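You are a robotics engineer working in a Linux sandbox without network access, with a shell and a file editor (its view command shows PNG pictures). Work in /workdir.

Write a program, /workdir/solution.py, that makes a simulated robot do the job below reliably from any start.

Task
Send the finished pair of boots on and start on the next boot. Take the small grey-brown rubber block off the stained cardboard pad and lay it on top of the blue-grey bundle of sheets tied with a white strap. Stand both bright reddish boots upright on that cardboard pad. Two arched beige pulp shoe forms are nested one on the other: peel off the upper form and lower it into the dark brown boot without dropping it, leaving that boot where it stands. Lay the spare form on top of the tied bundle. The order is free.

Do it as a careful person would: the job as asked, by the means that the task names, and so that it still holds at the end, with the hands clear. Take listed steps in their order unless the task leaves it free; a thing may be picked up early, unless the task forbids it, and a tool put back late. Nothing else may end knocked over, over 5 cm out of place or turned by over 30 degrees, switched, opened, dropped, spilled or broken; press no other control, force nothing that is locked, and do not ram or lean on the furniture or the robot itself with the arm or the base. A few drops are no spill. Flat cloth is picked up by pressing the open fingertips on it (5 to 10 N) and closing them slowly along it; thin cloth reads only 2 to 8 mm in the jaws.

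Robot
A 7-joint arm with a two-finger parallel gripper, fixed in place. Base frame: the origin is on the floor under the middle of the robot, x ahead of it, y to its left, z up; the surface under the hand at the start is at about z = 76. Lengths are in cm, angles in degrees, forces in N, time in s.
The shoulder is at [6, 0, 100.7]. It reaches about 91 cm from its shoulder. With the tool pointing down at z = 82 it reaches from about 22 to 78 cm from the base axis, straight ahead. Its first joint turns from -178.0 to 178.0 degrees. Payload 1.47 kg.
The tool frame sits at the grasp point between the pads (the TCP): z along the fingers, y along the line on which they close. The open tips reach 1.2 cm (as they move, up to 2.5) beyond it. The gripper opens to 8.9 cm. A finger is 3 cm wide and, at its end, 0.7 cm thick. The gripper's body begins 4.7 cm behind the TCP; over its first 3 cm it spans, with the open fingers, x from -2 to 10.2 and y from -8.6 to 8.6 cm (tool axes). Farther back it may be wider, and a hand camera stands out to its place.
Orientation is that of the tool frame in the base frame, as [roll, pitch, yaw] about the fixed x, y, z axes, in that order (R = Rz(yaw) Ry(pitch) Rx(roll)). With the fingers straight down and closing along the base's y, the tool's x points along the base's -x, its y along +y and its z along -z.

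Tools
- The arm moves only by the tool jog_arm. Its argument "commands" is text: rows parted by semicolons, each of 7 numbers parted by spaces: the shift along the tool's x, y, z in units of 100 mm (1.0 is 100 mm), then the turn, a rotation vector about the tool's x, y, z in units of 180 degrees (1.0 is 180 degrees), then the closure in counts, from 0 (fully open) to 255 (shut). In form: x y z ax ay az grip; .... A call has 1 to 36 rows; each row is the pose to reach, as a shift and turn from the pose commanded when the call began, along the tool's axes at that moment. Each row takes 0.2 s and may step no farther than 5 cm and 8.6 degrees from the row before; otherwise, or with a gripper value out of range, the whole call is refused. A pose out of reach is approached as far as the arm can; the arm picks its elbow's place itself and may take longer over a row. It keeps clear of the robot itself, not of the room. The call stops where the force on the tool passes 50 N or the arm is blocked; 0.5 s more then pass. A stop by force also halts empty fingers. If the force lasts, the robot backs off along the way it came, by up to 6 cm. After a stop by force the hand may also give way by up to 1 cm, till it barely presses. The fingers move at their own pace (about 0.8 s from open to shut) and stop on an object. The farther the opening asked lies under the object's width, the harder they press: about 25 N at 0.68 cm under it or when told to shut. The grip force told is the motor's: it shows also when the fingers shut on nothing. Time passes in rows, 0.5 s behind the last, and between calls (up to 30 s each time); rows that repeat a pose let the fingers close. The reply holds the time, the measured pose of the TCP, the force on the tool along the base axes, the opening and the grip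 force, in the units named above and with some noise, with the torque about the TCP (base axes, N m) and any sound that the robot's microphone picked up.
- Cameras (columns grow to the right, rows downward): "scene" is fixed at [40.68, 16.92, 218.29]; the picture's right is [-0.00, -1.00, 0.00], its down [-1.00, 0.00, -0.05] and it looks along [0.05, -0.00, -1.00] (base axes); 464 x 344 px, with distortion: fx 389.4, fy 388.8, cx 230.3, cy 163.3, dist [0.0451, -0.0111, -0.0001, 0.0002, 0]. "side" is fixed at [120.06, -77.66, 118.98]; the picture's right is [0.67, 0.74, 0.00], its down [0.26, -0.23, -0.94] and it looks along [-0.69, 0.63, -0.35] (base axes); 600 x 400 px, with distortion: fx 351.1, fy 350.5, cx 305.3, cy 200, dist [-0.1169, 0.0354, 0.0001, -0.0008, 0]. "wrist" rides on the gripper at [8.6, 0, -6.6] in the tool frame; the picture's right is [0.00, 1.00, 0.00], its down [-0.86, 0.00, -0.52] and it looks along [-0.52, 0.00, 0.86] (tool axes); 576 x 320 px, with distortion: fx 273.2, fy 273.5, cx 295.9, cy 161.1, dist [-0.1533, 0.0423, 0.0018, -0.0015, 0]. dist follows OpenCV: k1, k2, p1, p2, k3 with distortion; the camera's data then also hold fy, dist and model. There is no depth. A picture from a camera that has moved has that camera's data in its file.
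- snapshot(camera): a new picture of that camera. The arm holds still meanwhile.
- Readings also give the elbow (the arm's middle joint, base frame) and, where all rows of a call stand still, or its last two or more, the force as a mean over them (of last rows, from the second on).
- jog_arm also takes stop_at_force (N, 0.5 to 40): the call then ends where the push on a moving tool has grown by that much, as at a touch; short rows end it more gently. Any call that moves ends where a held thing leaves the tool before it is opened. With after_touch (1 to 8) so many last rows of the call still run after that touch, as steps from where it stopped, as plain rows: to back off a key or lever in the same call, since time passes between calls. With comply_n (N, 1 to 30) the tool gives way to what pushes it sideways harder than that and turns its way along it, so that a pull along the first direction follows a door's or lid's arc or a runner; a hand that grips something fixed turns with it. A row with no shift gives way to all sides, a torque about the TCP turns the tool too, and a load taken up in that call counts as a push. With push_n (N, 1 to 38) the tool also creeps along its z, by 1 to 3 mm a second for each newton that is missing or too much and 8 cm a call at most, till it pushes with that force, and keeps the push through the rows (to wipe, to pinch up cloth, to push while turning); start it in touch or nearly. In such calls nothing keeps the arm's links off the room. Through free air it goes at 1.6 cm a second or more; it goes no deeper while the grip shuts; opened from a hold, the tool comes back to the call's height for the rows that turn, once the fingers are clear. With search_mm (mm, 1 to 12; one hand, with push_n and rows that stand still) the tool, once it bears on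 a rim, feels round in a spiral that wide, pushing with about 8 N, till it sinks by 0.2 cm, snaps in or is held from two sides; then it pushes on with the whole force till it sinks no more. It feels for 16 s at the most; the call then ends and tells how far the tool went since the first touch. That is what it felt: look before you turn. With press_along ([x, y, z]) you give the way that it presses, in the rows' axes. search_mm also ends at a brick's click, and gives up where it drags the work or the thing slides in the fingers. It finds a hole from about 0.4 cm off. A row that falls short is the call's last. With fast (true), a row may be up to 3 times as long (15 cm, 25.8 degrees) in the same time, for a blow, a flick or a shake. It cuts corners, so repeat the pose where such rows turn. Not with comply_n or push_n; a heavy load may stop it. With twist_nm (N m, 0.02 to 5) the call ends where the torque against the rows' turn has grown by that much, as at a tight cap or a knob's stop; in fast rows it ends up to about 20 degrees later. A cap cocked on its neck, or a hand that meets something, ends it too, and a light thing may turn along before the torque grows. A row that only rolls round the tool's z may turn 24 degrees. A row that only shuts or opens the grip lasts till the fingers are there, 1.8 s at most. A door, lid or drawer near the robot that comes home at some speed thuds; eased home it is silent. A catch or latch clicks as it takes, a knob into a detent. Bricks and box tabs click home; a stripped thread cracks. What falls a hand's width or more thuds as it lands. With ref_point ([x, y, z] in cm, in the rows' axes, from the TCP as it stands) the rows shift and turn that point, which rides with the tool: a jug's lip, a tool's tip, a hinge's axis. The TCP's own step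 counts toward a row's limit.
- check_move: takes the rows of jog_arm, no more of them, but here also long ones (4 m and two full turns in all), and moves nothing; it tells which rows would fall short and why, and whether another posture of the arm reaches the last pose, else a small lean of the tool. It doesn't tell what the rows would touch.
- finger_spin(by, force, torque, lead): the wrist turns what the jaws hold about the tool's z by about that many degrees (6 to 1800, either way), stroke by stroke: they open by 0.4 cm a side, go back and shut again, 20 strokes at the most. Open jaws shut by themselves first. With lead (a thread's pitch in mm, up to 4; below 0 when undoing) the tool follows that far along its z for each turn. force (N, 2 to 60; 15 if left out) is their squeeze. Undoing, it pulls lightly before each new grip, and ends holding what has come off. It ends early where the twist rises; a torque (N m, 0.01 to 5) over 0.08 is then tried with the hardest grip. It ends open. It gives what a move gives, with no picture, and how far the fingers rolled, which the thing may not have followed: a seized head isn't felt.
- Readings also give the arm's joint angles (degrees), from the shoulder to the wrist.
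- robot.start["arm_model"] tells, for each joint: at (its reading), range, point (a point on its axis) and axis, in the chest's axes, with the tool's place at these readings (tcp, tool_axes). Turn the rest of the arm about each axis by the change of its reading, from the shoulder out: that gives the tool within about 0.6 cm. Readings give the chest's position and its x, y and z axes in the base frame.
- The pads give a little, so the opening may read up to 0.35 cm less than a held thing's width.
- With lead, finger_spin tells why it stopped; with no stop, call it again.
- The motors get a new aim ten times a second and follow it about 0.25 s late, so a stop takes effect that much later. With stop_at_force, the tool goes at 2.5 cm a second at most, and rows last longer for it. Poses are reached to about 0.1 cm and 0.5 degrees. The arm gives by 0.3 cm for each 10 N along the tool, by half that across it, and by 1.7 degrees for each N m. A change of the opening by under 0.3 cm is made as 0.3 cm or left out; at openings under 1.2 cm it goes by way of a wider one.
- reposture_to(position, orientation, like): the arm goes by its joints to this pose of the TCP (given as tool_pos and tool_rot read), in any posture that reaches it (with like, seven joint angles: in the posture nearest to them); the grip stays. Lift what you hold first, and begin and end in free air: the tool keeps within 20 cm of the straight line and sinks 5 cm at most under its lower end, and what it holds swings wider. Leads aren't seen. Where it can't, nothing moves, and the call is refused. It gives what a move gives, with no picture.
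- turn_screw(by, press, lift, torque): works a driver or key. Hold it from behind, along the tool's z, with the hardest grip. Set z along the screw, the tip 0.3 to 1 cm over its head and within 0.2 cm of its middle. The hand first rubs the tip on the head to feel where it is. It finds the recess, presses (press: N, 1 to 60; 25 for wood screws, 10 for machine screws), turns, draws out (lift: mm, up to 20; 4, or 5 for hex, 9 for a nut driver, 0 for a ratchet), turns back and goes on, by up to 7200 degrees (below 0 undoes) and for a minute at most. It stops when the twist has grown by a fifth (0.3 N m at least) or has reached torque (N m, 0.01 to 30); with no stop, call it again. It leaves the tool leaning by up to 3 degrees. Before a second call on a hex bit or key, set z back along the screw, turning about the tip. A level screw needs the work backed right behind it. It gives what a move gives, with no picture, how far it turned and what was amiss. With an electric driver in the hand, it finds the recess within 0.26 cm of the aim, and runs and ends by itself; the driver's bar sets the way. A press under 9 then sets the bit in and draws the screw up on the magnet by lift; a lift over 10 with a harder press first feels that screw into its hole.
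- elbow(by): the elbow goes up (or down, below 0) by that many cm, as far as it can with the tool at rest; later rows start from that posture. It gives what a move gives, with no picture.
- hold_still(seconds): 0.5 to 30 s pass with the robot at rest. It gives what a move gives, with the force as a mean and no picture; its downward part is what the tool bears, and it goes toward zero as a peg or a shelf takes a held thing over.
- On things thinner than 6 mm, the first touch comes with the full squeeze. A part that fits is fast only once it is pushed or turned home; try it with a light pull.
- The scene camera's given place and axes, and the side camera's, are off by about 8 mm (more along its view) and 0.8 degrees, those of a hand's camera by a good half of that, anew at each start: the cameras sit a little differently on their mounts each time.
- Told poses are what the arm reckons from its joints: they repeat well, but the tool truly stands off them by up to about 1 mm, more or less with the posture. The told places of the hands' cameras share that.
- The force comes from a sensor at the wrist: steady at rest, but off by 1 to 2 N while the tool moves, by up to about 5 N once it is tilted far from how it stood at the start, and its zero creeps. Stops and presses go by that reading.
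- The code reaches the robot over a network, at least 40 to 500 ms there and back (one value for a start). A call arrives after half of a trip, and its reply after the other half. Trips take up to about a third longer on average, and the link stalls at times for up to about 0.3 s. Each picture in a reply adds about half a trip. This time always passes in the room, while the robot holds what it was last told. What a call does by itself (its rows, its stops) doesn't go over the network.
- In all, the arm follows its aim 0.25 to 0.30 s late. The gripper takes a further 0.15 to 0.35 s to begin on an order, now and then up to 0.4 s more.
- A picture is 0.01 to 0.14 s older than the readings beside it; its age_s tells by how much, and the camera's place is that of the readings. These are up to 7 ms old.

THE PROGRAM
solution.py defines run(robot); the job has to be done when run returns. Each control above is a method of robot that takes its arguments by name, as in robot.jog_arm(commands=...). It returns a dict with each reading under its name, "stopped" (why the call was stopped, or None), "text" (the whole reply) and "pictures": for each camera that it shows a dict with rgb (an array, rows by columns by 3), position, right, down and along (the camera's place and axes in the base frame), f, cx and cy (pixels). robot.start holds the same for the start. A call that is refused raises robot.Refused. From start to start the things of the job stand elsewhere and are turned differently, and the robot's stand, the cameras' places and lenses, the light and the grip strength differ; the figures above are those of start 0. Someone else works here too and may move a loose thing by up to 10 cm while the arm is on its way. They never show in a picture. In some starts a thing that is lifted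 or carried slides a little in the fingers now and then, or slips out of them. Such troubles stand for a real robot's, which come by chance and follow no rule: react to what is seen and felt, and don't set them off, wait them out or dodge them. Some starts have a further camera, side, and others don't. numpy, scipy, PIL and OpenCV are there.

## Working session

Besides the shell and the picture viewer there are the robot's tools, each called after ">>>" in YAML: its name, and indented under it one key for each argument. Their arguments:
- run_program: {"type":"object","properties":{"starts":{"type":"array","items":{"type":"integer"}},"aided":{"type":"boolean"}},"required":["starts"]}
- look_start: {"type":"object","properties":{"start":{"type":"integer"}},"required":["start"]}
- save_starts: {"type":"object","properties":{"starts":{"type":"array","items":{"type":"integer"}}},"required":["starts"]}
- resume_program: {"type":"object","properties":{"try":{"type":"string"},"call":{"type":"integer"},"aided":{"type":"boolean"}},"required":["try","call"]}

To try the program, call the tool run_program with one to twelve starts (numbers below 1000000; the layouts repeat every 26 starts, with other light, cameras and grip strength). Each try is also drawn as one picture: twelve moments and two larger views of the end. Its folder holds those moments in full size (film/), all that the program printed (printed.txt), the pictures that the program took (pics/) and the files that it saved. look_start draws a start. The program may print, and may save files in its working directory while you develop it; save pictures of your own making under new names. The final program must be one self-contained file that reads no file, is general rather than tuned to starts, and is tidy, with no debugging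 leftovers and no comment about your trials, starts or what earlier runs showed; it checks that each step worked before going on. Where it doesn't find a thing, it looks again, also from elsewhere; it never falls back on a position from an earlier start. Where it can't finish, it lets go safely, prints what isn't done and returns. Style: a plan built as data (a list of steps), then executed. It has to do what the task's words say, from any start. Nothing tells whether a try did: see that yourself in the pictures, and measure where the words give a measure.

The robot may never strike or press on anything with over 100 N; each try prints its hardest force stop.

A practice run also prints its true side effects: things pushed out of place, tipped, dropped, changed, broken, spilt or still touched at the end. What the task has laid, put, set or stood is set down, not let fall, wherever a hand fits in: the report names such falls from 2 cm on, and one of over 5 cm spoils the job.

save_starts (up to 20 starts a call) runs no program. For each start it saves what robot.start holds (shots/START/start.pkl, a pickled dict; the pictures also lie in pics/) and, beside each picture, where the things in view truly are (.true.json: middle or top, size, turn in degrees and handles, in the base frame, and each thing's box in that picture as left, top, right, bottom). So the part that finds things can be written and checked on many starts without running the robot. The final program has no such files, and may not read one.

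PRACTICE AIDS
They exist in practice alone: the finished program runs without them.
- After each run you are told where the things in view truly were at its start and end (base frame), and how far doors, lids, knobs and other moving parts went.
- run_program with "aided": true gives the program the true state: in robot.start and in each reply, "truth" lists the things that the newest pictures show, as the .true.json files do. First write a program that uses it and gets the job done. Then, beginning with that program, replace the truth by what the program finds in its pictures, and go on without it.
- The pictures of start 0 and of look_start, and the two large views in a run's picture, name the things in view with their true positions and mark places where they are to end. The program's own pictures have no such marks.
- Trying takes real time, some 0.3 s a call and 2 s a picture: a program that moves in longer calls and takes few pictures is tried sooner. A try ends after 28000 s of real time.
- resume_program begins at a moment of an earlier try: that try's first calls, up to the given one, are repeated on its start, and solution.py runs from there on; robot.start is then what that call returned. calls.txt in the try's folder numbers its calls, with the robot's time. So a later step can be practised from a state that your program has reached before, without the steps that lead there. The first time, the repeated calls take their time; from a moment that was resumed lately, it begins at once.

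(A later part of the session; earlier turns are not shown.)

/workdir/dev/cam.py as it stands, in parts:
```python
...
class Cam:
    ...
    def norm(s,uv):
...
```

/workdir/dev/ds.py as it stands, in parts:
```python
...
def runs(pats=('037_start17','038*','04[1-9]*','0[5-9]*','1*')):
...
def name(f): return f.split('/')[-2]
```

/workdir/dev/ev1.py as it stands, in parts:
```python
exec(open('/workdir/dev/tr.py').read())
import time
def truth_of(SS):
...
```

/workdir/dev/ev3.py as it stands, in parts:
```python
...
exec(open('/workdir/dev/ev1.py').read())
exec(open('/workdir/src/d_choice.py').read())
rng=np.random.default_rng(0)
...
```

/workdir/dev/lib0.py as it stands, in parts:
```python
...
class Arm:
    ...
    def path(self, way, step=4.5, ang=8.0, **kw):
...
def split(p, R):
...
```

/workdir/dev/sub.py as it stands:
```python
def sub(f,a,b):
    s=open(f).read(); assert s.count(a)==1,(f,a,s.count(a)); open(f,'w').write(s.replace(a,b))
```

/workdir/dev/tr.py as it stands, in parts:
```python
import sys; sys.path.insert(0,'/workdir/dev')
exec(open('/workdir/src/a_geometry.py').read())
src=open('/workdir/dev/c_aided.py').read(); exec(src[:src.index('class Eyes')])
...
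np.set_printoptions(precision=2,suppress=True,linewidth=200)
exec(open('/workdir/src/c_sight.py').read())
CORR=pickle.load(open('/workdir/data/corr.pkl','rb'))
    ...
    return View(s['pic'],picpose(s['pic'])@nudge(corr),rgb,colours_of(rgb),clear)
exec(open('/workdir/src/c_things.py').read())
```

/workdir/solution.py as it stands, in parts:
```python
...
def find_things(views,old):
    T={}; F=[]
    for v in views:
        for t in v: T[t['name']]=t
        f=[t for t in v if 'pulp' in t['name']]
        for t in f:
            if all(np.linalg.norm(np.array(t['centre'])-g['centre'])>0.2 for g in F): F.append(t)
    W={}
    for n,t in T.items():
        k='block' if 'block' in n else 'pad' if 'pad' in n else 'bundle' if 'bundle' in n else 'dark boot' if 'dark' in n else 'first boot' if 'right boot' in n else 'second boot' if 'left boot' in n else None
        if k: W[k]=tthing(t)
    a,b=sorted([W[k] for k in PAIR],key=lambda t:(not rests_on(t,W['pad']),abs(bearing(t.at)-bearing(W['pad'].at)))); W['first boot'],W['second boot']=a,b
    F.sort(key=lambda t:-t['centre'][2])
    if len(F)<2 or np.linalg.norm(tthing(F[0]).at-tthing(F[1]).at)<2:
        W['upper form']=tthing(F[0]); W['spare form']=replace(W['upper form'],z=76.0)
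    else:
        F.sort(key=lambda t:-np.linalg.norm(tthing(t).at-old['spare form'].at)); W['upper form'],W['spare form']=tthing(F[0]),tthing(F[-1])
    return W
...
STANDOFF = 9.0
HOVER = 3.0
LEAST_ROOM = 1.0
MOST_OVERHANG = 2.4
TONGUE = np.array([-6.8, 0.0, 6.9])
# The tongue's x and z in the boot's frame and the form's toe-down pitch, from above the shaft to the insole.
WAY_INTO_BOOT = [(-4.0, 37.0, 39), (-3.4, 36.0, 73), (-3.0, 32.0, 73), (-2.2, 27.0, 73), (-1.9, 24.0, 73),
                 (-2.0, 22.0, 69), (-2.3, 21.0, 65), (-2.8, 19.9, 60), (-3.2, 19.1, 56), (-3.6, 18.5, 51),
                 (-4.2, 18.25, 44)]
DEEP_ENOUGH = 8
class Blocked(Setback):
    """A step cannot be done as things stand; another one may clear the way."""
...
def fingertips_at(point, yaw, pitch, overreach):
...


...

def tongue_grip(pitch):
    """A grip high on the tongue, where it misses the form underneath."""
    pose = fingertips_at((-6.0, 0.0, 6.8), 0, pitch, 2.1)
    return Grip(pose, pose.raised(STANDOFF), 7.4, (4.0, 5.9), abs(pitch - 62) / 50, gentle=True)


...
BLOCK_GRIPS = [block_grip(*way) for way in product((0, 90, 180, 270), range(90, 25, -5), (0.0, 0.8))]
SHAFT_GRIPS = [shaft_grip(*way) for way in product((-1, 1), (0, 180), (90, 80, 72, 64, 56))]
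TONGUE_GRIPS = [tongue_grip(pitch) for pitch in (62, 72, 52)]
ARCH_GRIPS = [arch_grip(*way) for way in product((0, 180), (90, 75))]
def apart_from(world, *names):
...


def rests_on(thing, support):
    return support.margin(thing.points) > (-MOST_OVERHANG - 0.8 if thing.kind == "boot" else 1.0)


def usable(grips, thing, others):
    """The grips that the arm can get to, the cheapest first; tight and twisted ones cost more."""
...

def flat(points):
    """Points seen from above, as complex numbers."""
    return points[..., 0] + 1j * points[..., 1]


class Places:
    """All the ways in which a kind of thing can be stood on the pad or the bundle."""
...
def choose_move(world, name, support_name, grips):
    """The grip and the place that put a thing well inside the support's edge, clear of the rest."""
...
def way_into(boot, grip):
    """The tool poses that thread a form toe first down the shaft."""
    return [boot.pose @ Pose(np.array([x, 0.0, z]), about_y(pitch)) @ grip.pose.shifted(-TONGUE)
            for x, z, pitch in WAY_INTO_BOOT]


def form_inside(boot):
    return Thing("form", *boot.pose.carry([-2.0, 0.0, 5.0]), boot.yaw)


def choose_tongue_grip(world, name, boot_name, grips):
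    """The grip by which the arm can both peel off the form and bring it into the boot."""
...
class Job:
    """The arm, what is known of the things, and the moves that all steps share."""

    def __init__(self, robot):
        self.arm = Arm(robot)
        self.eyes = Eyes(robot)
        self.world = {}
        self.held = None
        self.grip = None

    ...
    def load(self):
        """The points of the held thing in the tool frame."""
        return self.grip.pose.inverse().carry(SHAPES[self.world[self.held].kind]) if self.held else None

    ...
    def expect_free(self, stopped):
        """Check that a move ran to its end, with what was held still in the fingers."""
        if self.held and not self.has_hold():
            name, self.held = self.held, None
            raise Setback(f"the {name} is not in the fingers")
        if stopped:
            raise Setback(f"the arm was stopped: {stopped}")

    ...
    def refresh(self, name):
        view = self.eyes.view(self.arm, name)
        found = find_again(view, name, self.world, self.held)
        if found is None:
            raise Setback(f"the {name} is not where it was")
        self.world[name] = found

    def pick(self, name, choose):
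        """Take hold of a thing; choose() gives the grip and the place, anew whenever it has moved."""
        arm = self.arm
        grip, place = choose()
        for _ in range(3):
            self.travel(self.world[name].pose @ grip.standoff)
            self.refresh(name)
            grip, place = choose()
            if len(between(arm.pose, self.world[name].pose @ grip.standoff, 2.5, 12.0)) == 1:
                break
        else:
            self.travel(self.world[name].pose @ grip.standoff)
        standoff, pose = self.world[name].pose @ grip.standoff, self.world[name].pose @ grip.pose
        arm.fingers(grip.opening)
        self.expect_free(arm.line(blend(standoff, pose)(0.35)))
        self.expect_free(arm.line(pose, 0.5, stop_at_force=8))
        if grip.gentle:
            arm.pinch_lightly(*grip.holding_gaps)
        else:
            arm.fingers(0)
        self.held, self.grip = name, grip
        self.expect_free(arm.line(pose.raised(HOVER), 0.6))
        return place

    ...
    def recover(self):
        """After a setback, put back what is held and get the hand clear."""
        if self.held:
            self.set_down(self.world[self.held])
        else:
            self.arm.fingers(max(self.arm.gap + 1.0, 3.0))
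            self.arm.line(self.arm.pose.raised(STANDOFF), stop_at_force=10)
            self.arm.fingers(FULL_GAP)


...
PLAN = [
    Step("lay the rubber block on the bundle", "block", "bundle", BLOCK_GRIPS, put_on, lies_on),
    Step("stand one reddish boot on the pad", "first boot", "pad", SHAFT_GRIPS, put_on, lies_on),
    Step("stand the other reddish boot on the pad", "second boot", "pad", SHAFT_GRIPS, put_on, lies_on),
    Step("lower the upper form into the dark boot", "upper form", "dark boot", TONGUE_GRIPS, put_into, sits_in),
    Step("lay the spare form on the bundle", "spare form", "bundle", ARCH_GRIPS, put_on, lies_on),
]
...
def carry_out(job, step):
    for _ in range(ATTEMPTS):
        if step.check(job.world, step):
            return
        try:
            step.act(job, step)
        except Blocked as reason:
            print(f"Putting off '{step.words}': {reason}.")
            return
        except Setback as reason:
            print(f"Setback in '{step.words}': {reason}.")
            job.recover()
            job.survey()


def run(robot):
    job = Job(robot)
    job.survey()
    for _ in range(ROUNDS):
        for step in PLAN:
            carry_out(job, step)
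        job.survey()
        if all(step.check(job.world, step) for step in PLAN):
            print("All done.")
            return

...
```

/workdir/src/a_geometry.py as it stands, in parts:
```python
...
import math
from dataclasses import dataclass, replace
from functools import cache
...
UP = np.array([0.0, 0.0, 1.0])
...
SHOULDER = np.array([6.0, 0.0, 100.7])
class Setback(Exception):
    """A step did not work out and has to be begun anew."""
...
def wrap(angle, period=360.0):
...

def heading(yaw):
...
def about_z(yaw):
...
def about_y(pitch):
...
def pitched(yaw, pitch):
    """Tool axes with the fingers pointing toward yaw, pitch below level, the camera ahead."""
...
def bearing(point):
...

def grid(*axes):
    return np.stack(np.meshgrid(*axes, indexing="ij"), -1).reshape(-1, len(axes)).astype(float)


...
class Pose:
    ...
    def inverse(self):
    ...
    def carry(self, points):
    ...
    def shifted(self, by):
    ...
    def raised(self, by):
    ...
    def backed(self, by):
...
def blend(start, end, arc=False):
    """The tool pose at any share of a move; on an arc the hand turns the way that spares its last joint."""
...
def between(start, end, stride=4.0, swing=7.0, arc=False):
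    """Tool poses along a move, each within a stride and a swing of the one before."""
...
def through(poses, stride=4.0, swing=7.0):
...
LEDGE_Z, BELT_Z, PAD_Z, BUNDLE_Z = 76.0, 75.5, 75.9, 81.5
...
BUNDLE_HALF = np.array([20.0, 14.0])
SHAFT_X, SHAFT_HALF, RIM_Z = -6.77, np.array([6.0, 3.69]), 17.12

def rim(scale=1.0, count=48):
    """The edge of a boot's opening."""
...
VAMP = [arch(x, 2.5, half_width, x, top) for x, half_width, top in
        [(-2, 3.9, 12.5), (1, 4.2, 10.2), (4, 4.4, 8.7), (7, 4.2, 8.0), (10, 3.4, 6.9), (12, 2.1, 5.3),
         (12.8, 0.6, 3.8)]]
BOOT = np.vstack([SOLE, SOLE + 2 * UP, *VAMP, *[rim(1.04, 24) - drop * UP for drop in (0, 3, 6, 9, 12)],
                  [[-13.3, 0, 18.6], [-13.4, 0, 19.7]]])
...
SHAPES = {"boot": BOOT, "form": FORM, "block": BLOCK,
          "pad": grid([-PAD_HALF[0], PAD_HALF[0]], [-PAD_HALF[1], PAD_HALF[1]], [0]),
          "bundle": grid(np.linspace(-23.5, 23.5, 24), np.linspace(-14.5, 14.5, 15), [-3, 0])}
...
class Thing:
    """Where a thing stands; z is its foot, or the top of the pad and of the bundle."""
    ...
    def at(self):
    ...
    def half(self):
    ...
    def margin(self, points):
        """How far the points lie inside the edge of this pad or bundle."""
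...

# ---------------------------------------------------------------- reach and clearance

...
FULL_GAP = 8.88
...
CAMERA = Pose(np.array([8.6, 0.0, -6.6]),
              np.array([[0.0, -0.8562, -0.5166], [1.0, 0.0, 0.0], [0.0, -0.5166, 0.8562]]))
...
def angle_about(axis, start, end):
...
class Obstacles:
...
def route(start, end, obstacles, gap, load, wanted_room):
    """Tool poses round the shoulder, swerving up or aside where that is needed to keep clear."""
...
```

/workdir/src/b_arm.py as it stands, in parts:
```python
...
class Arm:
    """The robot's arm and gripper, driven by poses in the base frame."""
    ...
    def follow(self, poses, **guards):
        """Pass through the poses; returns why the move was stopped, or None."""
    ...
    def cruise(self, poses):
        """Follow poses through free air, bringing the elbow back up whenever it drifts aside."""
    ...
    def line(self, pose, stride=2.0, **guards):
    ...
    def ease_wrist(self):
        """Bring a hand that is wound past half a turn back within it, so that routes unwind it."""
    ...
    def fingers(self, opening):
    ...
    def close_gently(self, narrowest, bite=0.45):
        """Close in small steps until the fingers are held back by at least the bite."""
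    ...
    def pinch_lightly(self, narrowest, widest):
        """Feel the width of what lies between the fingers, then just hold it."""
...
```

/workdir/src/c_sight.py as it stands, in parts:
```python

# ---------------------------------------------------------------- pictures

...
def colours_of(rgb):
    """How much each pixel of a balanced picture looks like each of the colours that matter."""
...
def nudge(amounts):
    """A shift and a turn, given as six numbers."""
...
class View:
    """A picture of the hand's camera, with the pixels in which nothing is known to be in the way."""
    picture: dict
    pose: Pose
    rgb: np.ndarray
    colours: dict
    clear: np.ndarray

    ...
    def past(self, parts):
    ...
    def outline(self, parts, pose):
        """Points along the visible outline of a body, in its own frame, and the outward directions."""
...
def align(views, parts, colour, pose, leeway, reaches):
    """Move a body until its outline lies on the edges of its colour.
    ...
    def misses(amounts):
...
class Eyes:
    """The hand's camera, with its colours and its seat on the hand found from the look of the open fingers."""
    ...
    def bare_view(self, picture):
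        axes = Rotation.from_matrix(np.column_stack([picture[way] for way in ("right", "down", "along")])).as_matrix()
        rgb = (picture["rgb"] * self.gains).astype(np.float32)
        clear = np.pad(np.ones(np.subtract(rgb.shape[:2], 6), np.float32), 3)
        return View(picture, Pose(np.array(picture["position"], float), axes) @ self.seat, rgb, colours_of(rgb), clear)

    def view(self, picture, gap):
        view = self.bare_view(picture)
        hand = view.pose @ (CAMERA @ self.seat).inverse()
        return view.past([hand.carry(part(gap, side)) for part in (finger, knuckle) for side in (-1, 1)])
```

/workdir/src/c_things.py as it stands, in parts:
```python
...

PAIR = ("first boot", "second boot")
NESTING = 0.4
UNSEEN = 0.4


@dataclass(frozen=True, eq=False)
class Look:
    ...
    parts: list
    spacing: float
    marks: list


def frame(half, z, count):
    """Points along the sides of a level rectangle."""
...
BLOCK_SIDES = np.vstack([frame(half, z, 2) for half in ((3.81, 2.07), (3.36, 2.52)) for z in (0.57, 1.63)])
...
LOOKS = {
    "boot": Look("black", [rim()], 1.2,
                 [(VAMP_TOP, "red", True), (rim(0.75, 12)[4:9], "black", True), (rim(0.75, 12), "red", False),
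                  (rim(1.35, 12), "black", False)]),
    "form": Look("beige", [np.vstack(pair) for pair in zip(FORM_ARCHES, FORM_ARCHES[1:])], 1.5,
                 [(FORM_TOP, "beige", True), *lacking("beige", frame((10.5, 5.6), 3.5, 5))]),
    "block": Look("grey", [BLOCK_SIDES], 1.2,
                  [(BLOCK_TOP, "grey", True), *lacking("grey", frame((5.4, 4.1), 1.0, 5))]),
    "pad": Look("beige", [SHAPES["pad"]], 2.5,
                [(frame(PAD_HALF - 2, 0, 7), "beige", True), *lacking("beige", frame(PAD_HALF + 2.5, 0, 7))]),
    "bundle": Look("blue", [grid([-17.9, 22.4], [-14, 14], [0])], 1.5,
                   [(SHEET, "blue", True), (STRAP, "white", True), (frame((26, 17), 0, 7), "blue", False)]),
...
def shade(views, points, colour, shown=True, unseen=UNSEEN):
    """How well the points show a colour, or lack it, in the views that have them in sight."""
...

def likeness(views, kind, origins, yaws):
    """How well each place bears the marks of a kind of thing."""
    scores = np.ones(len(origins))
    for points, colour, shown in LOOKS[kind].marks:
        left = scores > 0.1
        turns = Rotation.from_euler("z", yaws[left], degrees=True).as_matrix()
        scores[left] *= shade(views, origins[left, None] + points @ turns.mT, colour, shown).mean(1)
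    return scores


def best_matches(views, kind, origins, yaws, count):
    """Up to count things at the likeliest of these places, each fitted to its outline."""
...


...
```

```bash
cd /workdir && python - <<'E'
import sys; sys.path.insert(0,'/workdir/dev')
from sub import sub
f='src/c_things.py'
s=open(f).read()
s=s[:s.index('def best_matches')]+'''def best_matches(views, kind, places, tries, apart, reaches):
    """The things that stand at the likeliest of the places (x, y, z, yaw), each fitted to its outline."""
    look, origins, yaws = LOOKS[kind], places[:, :3], places[:, 3]
    scores, fits = likeness(views, kind, places), {}
    while tries and scores.max(initial=0) > 0.05:
        i, tries = scores.argmax(), tries - 1
        scores[(np.linalg.norm(origins - origins[i], axis=1) < apart) & (np.abs(wrap(yaws - yaws[i])) < 40)] = 0
        pose, borne_out = align(views, look.parts, look.colour, Pose(origins[i], about_z(yaws[i])),
                                np.array([2, 2, 0, 0, 0, 12]), reaches)
        place = np.r_[pose.at, angle_about(UP, heading(0), pose.axes[:, 0])]
        if borne_out > 0.55:
            fits[Thing(kind, *place)] = borne_out ** 2 * likeness(views, kind, place[None])[0]
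    found = []
    for thing in sorted(fits, key=fits.get, reverse=True):
        if fits[thing] > look.least_fit and all(math.dist(thing.focus, other.focus) > 1.2 * thing.half[1] for other in found):
            found.append(thing)
    return found


def search(views, kind, count=1, bundle=None):
    """Look all over the workplace for up to count things of a kind."""
    look = LOOKS[kind]
    spots = grid(np.arange(-50, 115, look.spacing), np.arange(-110, 110, look.spacing),
                 [BUNDLE_Z if kind == "bundle" else PAD_Z if kind in ("pad", "block") else LEDGE_Z])
    spots = spots[np.abs(np.linalg.norm((spots - SHOULDER)[:, :2], axis=1) - 62) < 47]
    if bundle:
        spots[(np.abs(bundle.pose.inverse().carry(spots)[:, :2]) < BUNDLE_HALF).all(1), 2] = BUNDLE_Z
    (first_mark, *_), colour, _ = look.marks[0]
    spots = spots[shade(views, spots + first_mark * UP, colour, unseen=float(kind == "pad")) > 0.4]
    places = np.vstack([np.c_[spots - about_z(yaw) @ (first_mark * [1, 1, 0]), np.full(len(spots), yaw)]
                        for yaw in range(0, 360, 12)])
    return best_matches(views, kind, places, 3 * count + 2, 4 * look.spacing, (14, 10, 6, 4, 3, 3))[:count]


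def find_again(views, thing):
    """The thing as the views show it close to where it was, or None."""
    places = grid(np.arange(-3, 3.1, 0.5), np.arange(-3, 3.1, 0.5), [0], np.arange(-18, 19, 6)) + [*thing.at, thing.yaw]
    return next(iter(best_matches(views, thing.kind, places, 3, 1.2, CLOSE_REACHES)), None)


def find_in_hand(view, kind, pose, fingertips):
    """The pose of a held thing that may have slid or swung between the fingers; as expected unless well seen."""
    look, pivot = LOOKS[kind], Pose(fingertips, view.hand.axes)
    seat = pivot.inverse() @ pose
    fits = [align([view], [seat.carry(part) for part in look.parts], look.colour, pivot @ nudge([0, 0, 0, 0, swing, 0]),
                  np.array([0.7, 0.1, 0.7, 1.2, 10, 1.2]), CLOSE_REACHES) for swing in (0, -7, 7, -18)]
    best, borne_out = max(fits, key=lambda fit: fit[1])
    return best @ seat if borne_out > 0.85 else pose


def bodies(things):
    """Convex parts that cover the things, a boot as its foot and its shaft."""
    halves = {"boot": [BOOT[BOOT[:, 2] < 11], BOOT[BOOT[:, 0] < 1.5]]}
    return [thing.pose.carry(part) for thing in things for part in halves.get(thing.kind, [SHAPES[thing.kind]])]


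def holds_form(views, boot):
    """Whether a form's tongue shows in the boot's opening."""
    opening = np.vstack([rim(scale, round(60 * scale)) for scale in np.arange(0.1, 0.85, 0.1)])
    return shade(views, boot.pose.carry(opening), "bright beige", unseen=0).mean() > 0.03


def form_inside(boot):
    return Thing("form", *boot.pose.carry([-2.0, 0.0, 5.0]), boot.yaw)


def redness(views, boot):
    vamp = boot.pose.carry(np.vstack(VAMP))
    return max(np.percentile(shade([view], vamp, "bright red", unseen=0), 88) for view in views)


def find_things(views, known):
    """The things of the job that the views show, by name."""
    boots = sorted(search(views, "boot", 3), key=lambda boot: redness(views, boot))
    beside = [view.past(bodies(boots)) for view in views]
    world = {thing.kind: thing for thing in search(beside, "pad") + search(beside, "bundle")}
    world.update(zip(["block"], search(beside, "block", 1, world.get("bundle"))))
    if len(boots) == 3 or boots and redness(views, boots[0]) < 0.36:
        world["dark boot"] = boots.pop(0)
    if pad := world.get("pad"):
        boots.sort(key=lambda boot: (not rests_on(boot, pad), abs(bearing(boot.at) - bearing(pad.at))))
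    world.update(zip(PAIR, boots))

    forms = search(beside, "form", 2, world.get("bundle"))
    if "spare form" in known:
        forms.sort(key=lambda form: math.dist(form.at, known["spare form"].at))
    if "dark boot" in world and holds_form(views, world["dark boot"]):
        world["upper form"] = form_inside(world["dark boot"])
    elif forms:
        world["upper form"] = forms[1] if len(forms) == 2 else replace(forms[0], z=forms[0].z + NESTING)
    world.update(zip(["spare form"], forms))
    return world
'''
open(f,'w').write(s)
sub(f,'''def likeness(views, kind, origins, yaws):
    """How well each place bears the marks of a kind of thing."""
    scores = np.ones(len(origins))
    for points, colour, shown in LOOKS[kind].marks:
        left = scores > 0.1
        turns = Rotation.from_euler("z", yaws[left], degrees=True).as_matrix()
        scores[left] *= shade(views, origins[left, None] + points @ turns.mT, colour, shown).mean(1)
''','''def likeness(views, kind, places):
    """How well each place (x, y, z, yaw) bears the marks of a kind of thing."""
    scores = np.ones(len(places))
    for points, colour, shown in LOOKS[kind].marks:
        left = scores > 0.05
        turned = np.exp(1j * np.radians(places[left, 3:])) * flat(points)
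        marks = places[left, None, :3] + np.dstack(np.broadcast_arrays(turned.real, turned.imag, points[:, 2]))
        scores[left] *= shade(views, marks, colour, shown).mean(1)
''')
sub(f,'UNSEEN = 0.4\n','UNSEEN = 0.4\nCLOSE_REACHES = (28, 20, 14, 10, 6, 4, 3, 3)\n')
sub(f,'''    spacing: float
''','''    spacing: float
    least_fit: float
''')
sub(f,'[rim()], 1.2,','[rim()], 1.2, 0.07,')
sub(f,'[1:])], 1.5,','[1:])], 1.5, 0.2,')
sub(f,'[BLOCK_SIDES], 1.2,','[BLOCK_SIDES], 1.2, 0.2,')
sub(f,'["pad"]], 2.5,','["pad"]], 2.5, 0.2,')
sub(f,'[0])], 1.5,','[0])], 1.5, 0.2,')
g='src/a_geometry.py'; d='src/d_choice.py'
fl='''def flat(points):
    """Points seen from above, as complex numbers."""
    return points[..., 0] + 1j * points[..., 1]


'''
sub(d,fl,''); sub(g,'def grid(',fl+'def grid(')
ro='''def rests_on(thing, support):
    return support.margin(thing.points) > (-MOST_OVERHANG - 0.8 if thing.kind == "boot" else 1.0)


'''
sub(d,ro,''); sub(g,'# ---------------------------------------------------------------- reach and',ro+'# ---------------------------------------------------------------- reach and')
sub(d,'MOST_OVERHANG = 2.4\n',''); sub(g,'SHAFT_X, SHAFT_HALF, RIM_Z =','MOST_OVERHANG = 2.4\nSHAFT_X, SHAFT_HALF, RIM_Z =')
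sub(d,'''def form_inside(boot):
    return Thing("form", *boot.pose.carry([-2.0, 0.0, 5.0]), boot.yaw)


''','')
sub(d,'''    """The tool poses that thread a form toe first down the shaft."""
    return [boot.pose @ Pose(np.array([x, 0.0, z]), about_y(pitch)) @ grip.pose.shifted(-TONGUE)
            for x, z, pitch in WAY_INTO_BOOT]
''','''    """The tool poses that thread a form toe first down the shaft, the fingertips staying above the rim."""
    poses = [Pose(np.array([x, 0.0, z]), about_y(pitch)) @ grip.pose.shifted(-TONGUE) for x, z, pitch in WAY_INTO_BOOT]
    return [boot.pose @ pose.raised(max(RIM_Z + 0.5 - pose.backed(-2.1).at[2], 0.0)) for pose in poses]
''')
sub(d,'''def tongue_grip(pitch):
    """A grip high on the tongue, where it misses the form underneath."""
    pose = fingertips_at((-6.0, 0.0, 6.8), 0, pitch, 2.1)''','''def tongue_grip(tips, pitch):
    """A grip high on the tongue, where it misses the form underneath."""
    pose = fingertips_at(tips, 0, pitch, 2.1)''')
sub(d,'TONGUE_GRIPS = [tongue_grip(pitch) for pitch in (62, 72, 52)]','''PEELING_GRIPS = [[tongue_grip(tips, pitch) for pitch in (62, 72, 52)]
                 for tips in ((-6.0, 0.0, 6.8), (-5.4, 0.0, 6.55), (-5.0, 0.0, 6.2))]''')
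c='src/c_sight.py'
sub(c,'''    picture: dict
    pose: Pose
    rgb: np.ndarray
''','''    picture: dict
    hand: Pose
    pose: Pose
''')
sub(c,'''        rgb = (picture["rgb"] * self.gains).astype(np.float32)
        clear = np.pad(np.ones(np.subtract(rgb.shape[:2], 6), np.float32), 3)
        return View(picture, Pose(np.array(picture["position"], float), axes) @ self.seat, rgb, colours_of(rgb), clear)
''','''        told = Pose(np.array(picture["position"], float), axes)
        rgb = (picture["rgb"] * self.gains).astype(np.float32)
        clear = np.pad(np.ones(np.subtract(rgb.shape[:2], 6), np.float32), 3)
        return View(picture, told @ CAMERA.inverse(), told @ self.seat, colours_of(rgb), clear)
''')
sub(c,'''        hand = view.pose @ (CAMERA @ self.seat).inverse()
        return view.past([hand.carry(''','''        return view.past([view.hand.carry(''')
E
cat > src/e_job.py <<'E'


# ---------------------------------------------------------------- handling

# Bearings, distance from the shoulder and pitch of the hand; the second round is for what the first one misses.
SURVEY_ROUNDS = [((-88, -44, 0, 44, 88), 36, 53), ((-100, -66, -22, 22, 66, 100), 44, 58)]
THINGS = {"pad", "bundle", "block", *PAIR, "dark boot", "upper form", "spare form"}


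class Job:
    """The arm, what is known of the things, and the moves that all steps share."""

    def __init__(self, robot):
        self.robot, self.arm = robot, Arm(robot)
        self.eyes = None
        self.world = {}
        self.held = None
        self.grip = None

    def obstacles(self):
        return Obstacles(apart_from(self.world, self.held))

    def load(self):
        """The points of the held thing in the tool frame."""
        return self.grip.pose.inverse().carry(SHAPES[self.world[self.held].kind]) if self.held else None

    def travel(self, pose):
        self.expect_free(self.arm.ease_wrist())
        way = route(self.arm.pose, pose, self.obstacles(), self.arm.gap, self.load(), 4.5 if self.held else 6.0)
        self.expect_free(self.arm.cruise(way))

    def expect_free(self, stopped):
        """Check that a move ran to its end, with what was held still in the fingers."""
        if self.held and not self.has_hold():
            name, self.held = self.held, None
            raise Setback(f"the {name} is not in the fingers")
        if stopped:
            raise Setback(f"the arm was stopped: {stopped}")

    def has_hold(self):
        narrowest, widest = self.grip.holding_gaps
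        if self.grip.gentle:
            self.arm.close_gently(narrowest)
        return narrowest < self.arm.gap < widest and self.arm.squeeze > 2.5

    def picture(self):
        return self.robot.snapshot(camera="wrist")["pictures"]["wrist"]

    def view_past_load(self, picture):
        view = self.eyes.view(picture, self.arm.gap)
        return view.past([view.hand.carry(self.load())]) if self.held else view

    def survey(self):
        """Look all round and note where the things are."""
        pictures, held = [], {self.held: self.world[self.held]} if self.held else {}
        for bearings, distance, pitch in SURVEY_ROUNDS:
            for yaw in sorted(bearings, reverse=bool(bearing(self.arm.pose.at) > 0)):
                self.travel(Pose(SHOULDER + distance * heading(yaw) + 32 * UP, pitched(yaw, pitch)))
                pictures.append(self.picture())
            self.eyes = self.eyes or Eyes(pictures)
            self.world = find_things(list(map(self.view_past_load, pictures)), self.world) | held
            if THINGS <= set(self.world):
                return

    def look_at(self, name, distance, sides=(0.0,)):
        """Look down on a thing, with it to these sides of the picture; tells whether it is about where it was."""
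        thing, obstacles, pictures = self.world[name], self.obstacles(), []
        yaw = bearing(thing.focus)
        if self.held:
            yaw += np.clip(wrap(thing.yaw - yaw, 180), -60, 60)

        def room(pose):
            return min(obstacles.room(pose, self.arm.gap, self.load()), obstacles.room(pose.backed(2), self.arm.gap), 4)

        for side in sides:
            sights = [CAMERA.carry((distance + extra) * np.array([side, -0.15, 1])) for extra in (0, 6, 12)]
            stances = [pitched(yaw, pitch) for pitch in (62, 54, 72, 46, 82, 38, 92)]
            pose = max((Pose(thing.focus - axes @ sight, axes) for sight, axes in product(sights, stances)), key=room)
            if room(pose) > LEAST_ROOM:
                self.travel(pose)
                pictures.append(self.picture())
        return self.refresh(name, pictures)

    def refresh(self, name, pictures=None):
        """Note just where a thing in sight is; tells whether it is about where it was."""
        thing = self.world[name]
        boots = bodies(other for other in self.world.values() if other.kind == "boot" != thing.kind)
        found = find_again([self.view_past_load(picture).past(boots) for picture in pictures or [self.picture()]], thing)
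        self.world[name] = found or thing
        return found is not None

    def check_grip(self):
        """See how the held thing now sits between the fingers."""
        view = self.eyes.view(self.picture(), self.arm.gap)
        seen = find_in_hand(view, self.world[self.held].kind, view.hand @ self.grip.pose.inverse(), view.hand.backed(-1.5).at)
        self.grip = replace(self.grip, pose=seen.inverse() @ view.hand,
                            standoff=seen.inverse() @ view.hand @ self.grip.pose.inverse() @ self.grip.standoff)

    def pick(self, name, choose):
        """Take hold of a thing; choose() gives the grip and the place, anew whenever it has moved."""
        arm = self.arm
        grip, place = choose()
        for _ in range(3):
            self.travel(self.world[name].pose @ grip.standoff)
            if not self.refresh(name):
                raise Setback(f"the {name} is not where it was")
            grip, place = choose()
            if len(between(arm.pose, self.world[name].pose @ grip.standoff, 2.5, 12.0)) == 1:
                break
        else:
            self.travel(self.world[name].pose @ grip.standoff)
        standoff, pose = self.world[name].pose @ grip.standoff, self.world[name].pose @ grip.pose
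        arm.fingers(grip.opening)
        self.expect_free(arm.line(blend(standoff, pose)(0.35)))
        self.expect_free(arm.line(pose, 0.5, stop_at_force=8))
        if grip.gentle:
            arm.pinch_lightly(*grip.holding_gaps)
        else:
            arm.fingers(0)
        self.held, self.grip = name, grip
        self.expect_free(arm.line(pose.raised(HOVER), 0.6))
        return place

    def set_down(self, place):
        """Lower the held thing onto a place until it touches, and let go."""
        arm, pose = self.arm, place.pose @ self.grip.pose
        self.travel(pose.raised(HOVER))
        self.check_grip()
        pose = place.pose @ self.grip.pose
        arm.follow(between(arm.pose, pose.raised(0.8), 0.5) + between(pose.raised(0.8), pose.raised(-0.5), 0.12),
                   stop_at_force=7 if place.kind == "boot" else 3)
        self.expect_free(None)
        self.let_go(place, arm.pose @ self.grip.pose.inverse() @ self.grip.standoff)

    def let_go(self, place, way_out):
        self.arm.fingers(self.grip.opening)
        self.world[self.held], self.held = place, None
        self.expect_free(self.arm.line(way_out, 1.2))
        self.arm.fingers(FULL_GAP)

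    def recover(self):
        """After a setback, put back what is held and get the hand clear."""
        arm = self.arm
        if self.held:
            with suppress(Setback):
                self.set_down(self.world[self.held])
        if self.held:
            arm.line(arm.pose.raised(BELT_Z - arm.pose.carry(self.load())[:, 2].min()), 0.4, stop_at_force=5)
            self.held = None
        arm.fingers(max(arm.gap + 1.0, 3.0))
        arm.line(arm.pose.raised(np.clip(115 - arm.pose.at[2], 0, STANDOFF)), stop_at_force=10)
        arm.fingers(FULL_GAP)


def put_on(job, step):
    if step.thing == "spare form" and nested(job.world):
        raise Blocked("the upper form still sits on it")
    if step.target == "pad" and not job.look_at("pad", 44):
        raise Setback("the pad is not where it was")
    place = job.pick(step.thing, lambda: choose_move(job.world, step.thing, step.target, step.grips))
    job.set_down(place)
    if not job.refresh(step.thing):
        raise Setback(f"the {step.thing} is not where it was put")


def peel_off(job, step):
    """Lift the upper form alone; where the other one comes along, put both back and grip farther forward."""
    for grips in step.grips:
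        if not job.look_at(step.thing, 28):
            raise Setback(f"the {step.thing} is not where it was")
        on_the_other = nested(job.world)
        job.pick(step.thing, lambda: (choose_tongue_grip(job.world, step.thing, step.target, grips), None))
        job.expect_free(job.arm.line(job.arm.pose.raised(8), 1.0))
        job.check_grip()
        if not on_the_other or job.look_at("spare form", 32, (-0.53,)):
            return
        job.set_down(job.world[step.thing])
    raise Setback("the forms do not come apart")


def feel_along(arm, way):
    """Go down the way, yielding to light touches; returns the poses that were reached."""
    unloaded = []
    for pose in way[:2]:
        arm.follow(between(arm.pose, pose) + [pose] * 3)
        unloaded.append(arm.force)
    pitches = np.array(WAY_INTO_BOOT)[:, 2]
    shares = (pitches - pitches[0]) / (pitches[1] - pitches[0])
    eased, passed = np.zeros(3), way[:2]
    for pose, share in zip(way[2:], shares[2:]):
        for _ in range(5):
            stopped = arm.line(pose.shifted(eased), 0.5, stop_at_force=8)
            push = arm.force - (1 - share) * unloaded[0] - share * unloaded[1]
            if np.linalg.norm(push) > 0.9:
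                eased += np.clip(0.1 * push, -0.2, 0.2)
            if not stopped and np.linalg.norm(push) < 2.5:
                passed.append(arm.pose)
                break
        else:
            break
    return passed


def put_into(job, step):
    arm = job.arm
    peel_off(job, step)
    if not job.look_at(step.target, 25, (-0.53, 0.53)):
        job.survey()
        if step.target not in job.world or not job.look_at(step.target, 25, (-0.53, 0.53)):
            raise Setback(f"the {step.target} is not to be seen")
    boot = job.world[step.target]
    job.travel(way_into(boot, job.grip)[0])
    job.check_grip()
    passed = feel_along(arm, way_into(boot, job.grip))
    if len(passed) <= DEEP_ENOUGH or not hides_toe(job.eyes.view(job.picture(), arm.gap), boot):
        arm.follow(through([arm.pose] + passed[::-1], 0.7, 4.0))
        job.expect_free("the form does not go down the shaft")
    job.expect_free(None)
    job.let_go(form_inside(boot), arm.pose.backed(STANDOFF))
    if not holds_form([job.view_past_load(job.picture())], boot):
        raise Setback("the form does not show in the boot")


def lies_on(world, step):
    return rests_on(world[step.thing], world[step.target])


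def sits_in(world, step):
    return math.dist(world[step.thing].at, form_inside(world[step.target]).at) < 3


# ---------------------------------------------------------------- the plan

@dataclass(frozen=True)
class Step:
    words: str
    thing: str
    target: str
    grips: list
    act: Callable
    check: Callable

    def missing(self, world):
        return [name for name in (self.thing, self.target) if name not in world]

    def done(self, world):
        return not self.missing(world) and self.check(world, self)


PLAN = [
    Step("lay the rubber block on the bundle", "block", "bundle", BLOCK_GRIPS, put_on, lies_on),
    Step("stand one reddish boot on the pad", "first boot", "pad", SHAFT_GRIPS, put_on, lies_on),
    Step("stand the other reddish boot on the pad", "second boot", "pad", SHAFT_GRIPS, put_on, lies_on),
    Step("lower the upper form into the dark boot", "upper form", "dark boot", PEELING_GRIPS, put_into, sits_in),
    Step("lay the spare form on the bundle", "spare form", "bundle", ARCH_GRIPS, put_on, lies_on),
]
ROUNDS, ATTEMPTS = 3, 2


def carry_out(job, step):
    """Do a step unless it is done; after a setback, look round afresh and begin it again."""
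    for _ in range(ATTEMPTS):
        if step.missing(job.world) or step.done(job.world):
            return
        try:
            step.act(job, step)
        except Blocked as reason:
            print(f"Putting off '{step.words}': {reason}.")
            return
        except Setback as reason:
            print(f"Setback in '{step.words}': {reason}.")
            job.recover()
            job.survey()


def run(robot):
    job = Job(robot)
    for _ in range(ROUNDS + 1):
        try:
            for step in PLAN:
                carry_out(job, step)
            job.survey()
        except Setback as reason:
            print(f"Setback in looking round: {reason}.")
            with suppress(Setback):
                job.recover()
        if all(step.done(job.world) for step in PLAN):
            print("All done.")
            return
    for step in PLAN:
        if not step.done(job.world):
            print(f"Not done: {step.words}.", *[f"The {name} was not found." for name in step.missing(job.world)])
E
cat >> src/c_things.py <<'E'


def nested(world):
    return {"upper form", "spare form"} <= set(world) and math.dist(world["upper form"].at, world["spare form"].at) < 4
E
python - <<'E'
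import sys; sys.path.insert(0,'/workdir/dev')
from sub import sub
sub('src/c_things.py','def form_inside(','''def hides_toe(view, boot):
    """Whether the boot's instep shows in front of the held form, as it does once that is in the shaft."""
    return shade([view], boot.pose.carry(np.vstack([VAMP[1][4:9], VAMP[2][4:9]])), "beige", unseen=1).mean() < 0.5


def form_inside(''')
sub('src/a_geometry.py','from dataclasses','from collections.abc import Callable\nfrom contextlib import suppress\nfrom dataclasses')
E
cat > dev/z_rec.py <<'E'

import pickle,sys
SHOTS=[]
class Rec:
    def __init__(s,r): s.r=r; s.start=r.start; s.Refused=r.Refused; s.n=0; s.log=open('log.txt','w'); s.gap=8.88; Rec.me=s
    def __getattr__(s,k):
        def f(**kw):
            r=getattr(s.r,k)(**kw); s.n+=1
            fr=sys._getframe(1); st=[]; nm=''
            while fr and len(st)<6 and fr.f_code.co_name not in('run','carry_out'):
                st.append(fr.f_code.co_name); nm=nm or fr.f_locals.get('name',''); fr=fr.f_back
            st='<'.join(x for x in st if x not in('jog','follow','w'))
            if 'tool_pos' in r:
                s.gap=r['finger_gap']; snd=[l for l in r['text'].split('\n') if 'sound' in l or 'hear' in l]
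                print(s.n,st,'t',r['time_s'],r['tool_pos'],'F',r['contact_force'],'T',r['wrist_torque'],'gap',r['finger_gap'],r['gripper_force'],'q',np.round(r['joint angles']).astype(int).tolist(),r.get('stopped') or '',*snd,file=s.log)
                if snd: print('!SOUND',s.n,st,snd)
            else: print(s.n,st,'shot',len(SHOTS),file=s.log)
            if k=='snapshot': SHOTS.append(dict(tag='survey' if 'survey' in st else nm or st,n=s.n,pic=r['pictures']['wrist'],gap=s.gap,truth=r.get('truth',[])))
            if r.get('stopped') and ('set_down' not in st or 'left the tool' in r['stopped']): print('!STOP',s.n,st,r['stopped'][:70])
            if 'truth' in r: print('      ',' | '.join('%s %s y%d t%d'%(t['name'][:11],t['centre'],t['yaw'],t['tilt']) for t in r['truth'] if 'tilt' in t),file=s.log)
            s.log.flush()
            return r
        return f
def _wrap(n):
    o=getattr(Job,n)
    def w(job,*a):
        W=dict(job.world); g=job.grip; r=o(job,*a)
        if n=='check_grip':
            d=g.pose@job.grip.pose.inverse(); e=np.r_[job.grip.pose.backed(-2).at-g.pose.backed(-2).at,Rotation.from_matrix(d.axes).as_rotvec(degrees=True)].round(2)
            print('#grip',job.held,e,file=Rec.me.log)
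            if np.abs(e[:3]).max()>.7 or np.abs(e[3:]).max()>5 or np.abs(e).max()<.005: print('!GRIP',Rec.me.n,job.held,e.round(1))
        for k,t in job.world.items():
            if W.get(k)!=t:
                print('#seen',k,np.round([t.x,t.y,t.z,t.yaw],2),file=Rec.me.log)
                if k in W and min(math.dist(t.at,u.at) for u in W.values() if u.kind==t.kind)>1.8: print('!MOVED',Rec.me.n,k,(t.at-W[k].at).round(1))
        if r is False: print('!UNSEEN',Rec.me.n,a[0])
        return r
    setattr(Job,n,w)
for _n in('refresh','survey','check_grip'): _wrap(_n)
_run=run
def run(robot):
    try: _run(Rec(robot))
    finally: pickle.dump(SHOTS,open('myshots.pkl','wb'))
E
cat > dev/build.sh <<'E'
#!/bin/bash
cd /workdir; cat src/a_geometry.py src/b_arm.py src/c_sight.py src/c_things.py src/d_choice.py src/e_job.py $1 > solution.py; python -B -c "import solution"
E
chmod +x dev/build.sh; dev/build.sh dev/z_rec.py
cd dev; python - <<'E'
__name__='m'
exec(open('/workdir/dev/ev1.py').read())
for f in runs():
    S=load(f); E=Eyes([s['pic'] for s in S[:5]]); o=[]
    for s in S:
        if s['tag'][:3]=='way':
            v=E.view(s['pic'],s['gap']); b=[t for k,t in truth_of(S[:5]) if k=='dark'][0]
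            P=b.pose.carry(np.vstack([VAMP[1][4:9], VAMP[2][4:9]]))
            o+=['%.2f/%.2f'%(shade([v],P,'beige',unseen=1).mean(),shade([v],P,'red',unseen=0).mean())]
    print(*o,end=' | ')
V=[E.view(s['pic'],s['gap']) for s in S[:5]]
print(find_things(V,{}).keys()); print(find_things(V[:1],{}).keys(),find_things(V[-1:],{}).keys())
E
```

```text
1.00/0.00 0.52/0.50 | 1.00/0.00 0.50/0.50 | 1.00/0.00 0.50/0.50 |  | 1.00/0.00 0.50/0.48 | 1.00/0.00 0.50/0.50 | 1.00/0.00 0.50/0.50 | 1.00/0.00 0.51/0.49 | 0.79/0.28 0.27/0.78 | 0.50/0.50 0.01/0.99 | 1.00/0.00 0.50/0.49 | 1.00/0.01 0.50/0.46 | 1.00/0.02 0.50/0.50 | 1.00/0.00 0.50/0.50 | 1.00/0.00 0.50/0.50 | 1.00/0.00 0.50/0.50 | 1.00/0.00 0.50/0.49 | 1.00/0.00 0.50/0.50 | 1.00/0.00 0.50/0.50 | 1.00/0.00 0.50/0.50 | dict_keys(['pad', 'bundle', 'block', 'dark boot', 'first boot', 'second boot', 'upper form', 'spare form'])
dict_keys(['pad', 'block', 'first boot', 'upper form', 'spare form']) dict_keys(['bundle'])
```

```bash
cd /workdir && python - <<'E'
import sys; sys.path.insert(0,'/workdir/dev')
from sub import sub
sub('src/c_things.py','''np.vstack([VAMP[1][4:9], VAMP[2][4:9]])), "beige", unseen=1).mean() < 0.5''','''np.vstack([VAMP[0][4:9], VAMP[1][4:9]])), "red", unseen=0).mean() > 0.3''')
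E
dev/build.sh dev/z_rec.py
```

```text
(no output)
```

>>> run_program:
  starts: [20,21,22,23]

```text
start 20: the program ran to its end; ended at 302 s after 163 calls; force stops 0; side effects: none; picture: runs/043_start20/film.png
truly, at the start (base frame, cm): crepe rubber block middle [80.1, 35.7, 77.0], turned 126.0 degrees; tied sheet bundle top [-0.3, 59.1, 81.5], turned -51.0 degrees; reddish right boot middle [45.7, 15.6, 85.8], turned 22.0 degrees; stained cardboard pad middle [69.1, 42.5, 75.7], turned 126.0 degrees; reddish left boot middle [40.6, 23.8, 85.9], turned 29.0 degrees; pulp shoe form middle [54.3, 3.3, 81.3], turned 55.0 degrees; dark right boot middle [26.0, 34.6, 85.8], turned 55.0 degrees; pulp shoe form middle [54.3, 3.3, 80.9], turned 55.0 degrees
truly, at the end (base frame, cm): crepe rubber block middle [3.2, 50.9, 82.6], turned -170.0 degrees; tied sheet bundle top [-0.3, 59.1, 81.5], turned -51.0 degrees; reddish right boot middle [74.6, 34.7, 85.7], turned 91.0 degrees; stained cardboard pad middle [69.1, 42.6, 75.7], turned 126.0 degrees; reddish left boot middle [63.5, 50.6, 85.7], turned 88.0 degrees; pulp shoe form middle [25.0, 33.1, 86.7], turned 56.0 degrees; dark right boot middle [26.0, 34.6, 85.8], turned 55.0 degrees; pulp shoe form middle [-4.1, 63.8, 86.4], turned -5.0 degrees
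!GRIP 31 block [ 0.  -0.   0.4 15.5 -0.2 -0. ]
!GRIP 145 spare form [ 0.  0. -0. -0. -0.  0.]
All done.

start 21: the program ran to its end; ended at 327 s after 165 calls; force stops 0; side effects: none; picture: runs/043_start21/film.png
truly, at the start (base frame, cm): crepe rubber block middle [48.2, -67.4, 77.0], turned -169.0 degrees; tied sheet bundle top [74.7, 23.5, 81.5], turned 49.0 degrees; reddish right boot middle [15.6, -38.7, 85.8], turned -68.0 degrees; stained cardboard pad middle [37.2, -74.5, 75.7], turned -169.0 degrees; reddish left boot middle [23.8, -33.5, 85.9], turned -61.0 degrees; pulp shoe form middle [3.3, -47.2, 81.3], turned -35.0 degrees; dark right boot middle [34.6, -18.9, 85.8], turned -35.0 degrees; pulp shoe form middle [3.3, -47.2, 80.9], turned -35.0 degrees
truly, at the end (base frame, cm): crepe rubber block middle [68.3, 19.4, 82.6], turned -70.0 degrees; tied sheet bundle top [74.7, 23.5, 81.5], turned 49.0 degrees; reddish right boot middle [30.3, -76.4, 85.7], turned -37.0 degrees; stained cardboard pad middle [37.2, -74.5, 75.7], turned -169.0 degrees; reddish left boot middle [42.1, -67.7, 85.7], turned -10.0 degrees; pulp shoe form middle [33.1, -17.9, 86.7], turned -35.0 degrees; dark right boot middle [34.6, -18.9, 85.8], turned -35.0 degrees; pulp shoe form middle [3.3, -47.2, 80.9], turned -34.0 degrees
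!GRIP 31 block [-0.  -0.2  0.6 11.3 -0.   0.2]
Putting off 'lay the spare form on the bundle': there is no place for the spare form on the bundle.
Putting off 'lay the spare form on the bundle': there is no place for the spare form on the bundle.
Putting off 'lay the spare form on the bundle': there is no place for the spare form on the bundle.
Not done: lay the spare form on the bundle.

start 22: the program ran to its end; ended at 271 s after 159 calls; force stops 0; side effects: none; picture: runs/043_start22/film.png
truly, at the start (base frame, cm): crepe rubber block middle [70.0, -3.0, 77.0], turned -90.0 degrees; tied sheet bundle top [43.4, 55.9, 81.5], turned 31.0 degrees; reddish right boot middle [48.4, -21.3, 85.8], turned -23.0 degrees; stained cardboard pad middle [75.0, -15.0, 75.7], turned -90.0 degrees; reddish left boot middle [50.5, -11.9, 85.9], turned -16.0 degrees; pulp shoe form middle [45.7, -36.1, 81.3], turned 10.0 degrees; dark right boot middle [47.9, 6.1, 85.8], turned 10.0 degrees; pulp shoe form middle [45.7, -36.1, 80.9], turned 10.0 degrees
truly, at the end (base frame, cm): crepe rubber block middle [38.3, 50.1, 82.6], turned 45.0 degrees; tied sheet bundle top [43.4, 55.9, 81.5], turned 31.0 degrees; reddish right boot middle [74.8, -25.0, 85.7], turned 54.0 degrees; stained cardboard pad middle [75.0, -15.0, 75.7], turned -90.0 degrees; reddish left boot middle [75.0, -6.6, 85.7], turned 50.0 degrees; pulp shoe form middle [46.0, 5.6, 86.8], turned 9.0 degrees; dark right boot middle [47.9, 6.1, 85.8], turned 10.0 degrees; pulp shoe form middle [50.5, 59.6, 86.4], turned 91.0 degrees
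!GRIP 30 block [ 0.3 -0.   0.4 -0.4  6.4  0.8]
All done.

start 23: the program ran to its end; ended at 294 s after 167 calls; force stops 0; side effects: none; picture: runs/043_start23/film.png
truly, at the start (base frame, cm): crepe rubber block middle [53.0, -68.3, 77.0], turned 68.0 degrees; tied sheet bundle top [77.6, 21.3, 81.5], turned 76.0 degrees; reddish right boot middle [22.6, -31.6, 85.8], turned -68.0 degrees; stained cardboard pad middle [52.9, -55.3, 75.7], turned 68.0 degrees; reddish left boot middle [30.8, -26.4, 85.9], turned -61.0 degrees; pulp shoe form middle [10.4, -40.2, 81.3], turned -35.0 degrees; dark right boot middle [41.7, -11.9, 85.8], turned -35.0 degrees; pulp shoe form middle [10.3, -40.1, 80.9], turned -35.0 degrees
truly, at the end (base frame, cm): crepe rubber block middle [78.0, 13.2, 82.6], turned 92.0 degrees; tied sheet bundle top [77.6, 21.3, 81.5], turned 76.0 degrees; reddish right boot middle [47.1, -61.9, 85.7], turned -87.0 degrees; stained cardboard pad middle [52.9, -55.3, 75.7], turned 68.0 degrees; reddish left boot middle [56.1, -46.6, 85.7], turned -76.0 degrees; pulp shoe form middle [40.1, -10.8, 86.8], turned -34.0 degrees; dark right boot middle [41.7, -11.9, 85.8], turned -35.0 degrees; pulp shoe form middle [78.2, 25.2, 86.4], turned 1.0 degrees
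!GRIP 34 block [-0.  -0.   0.  27.7  0.1 -0.2]
All done.
```

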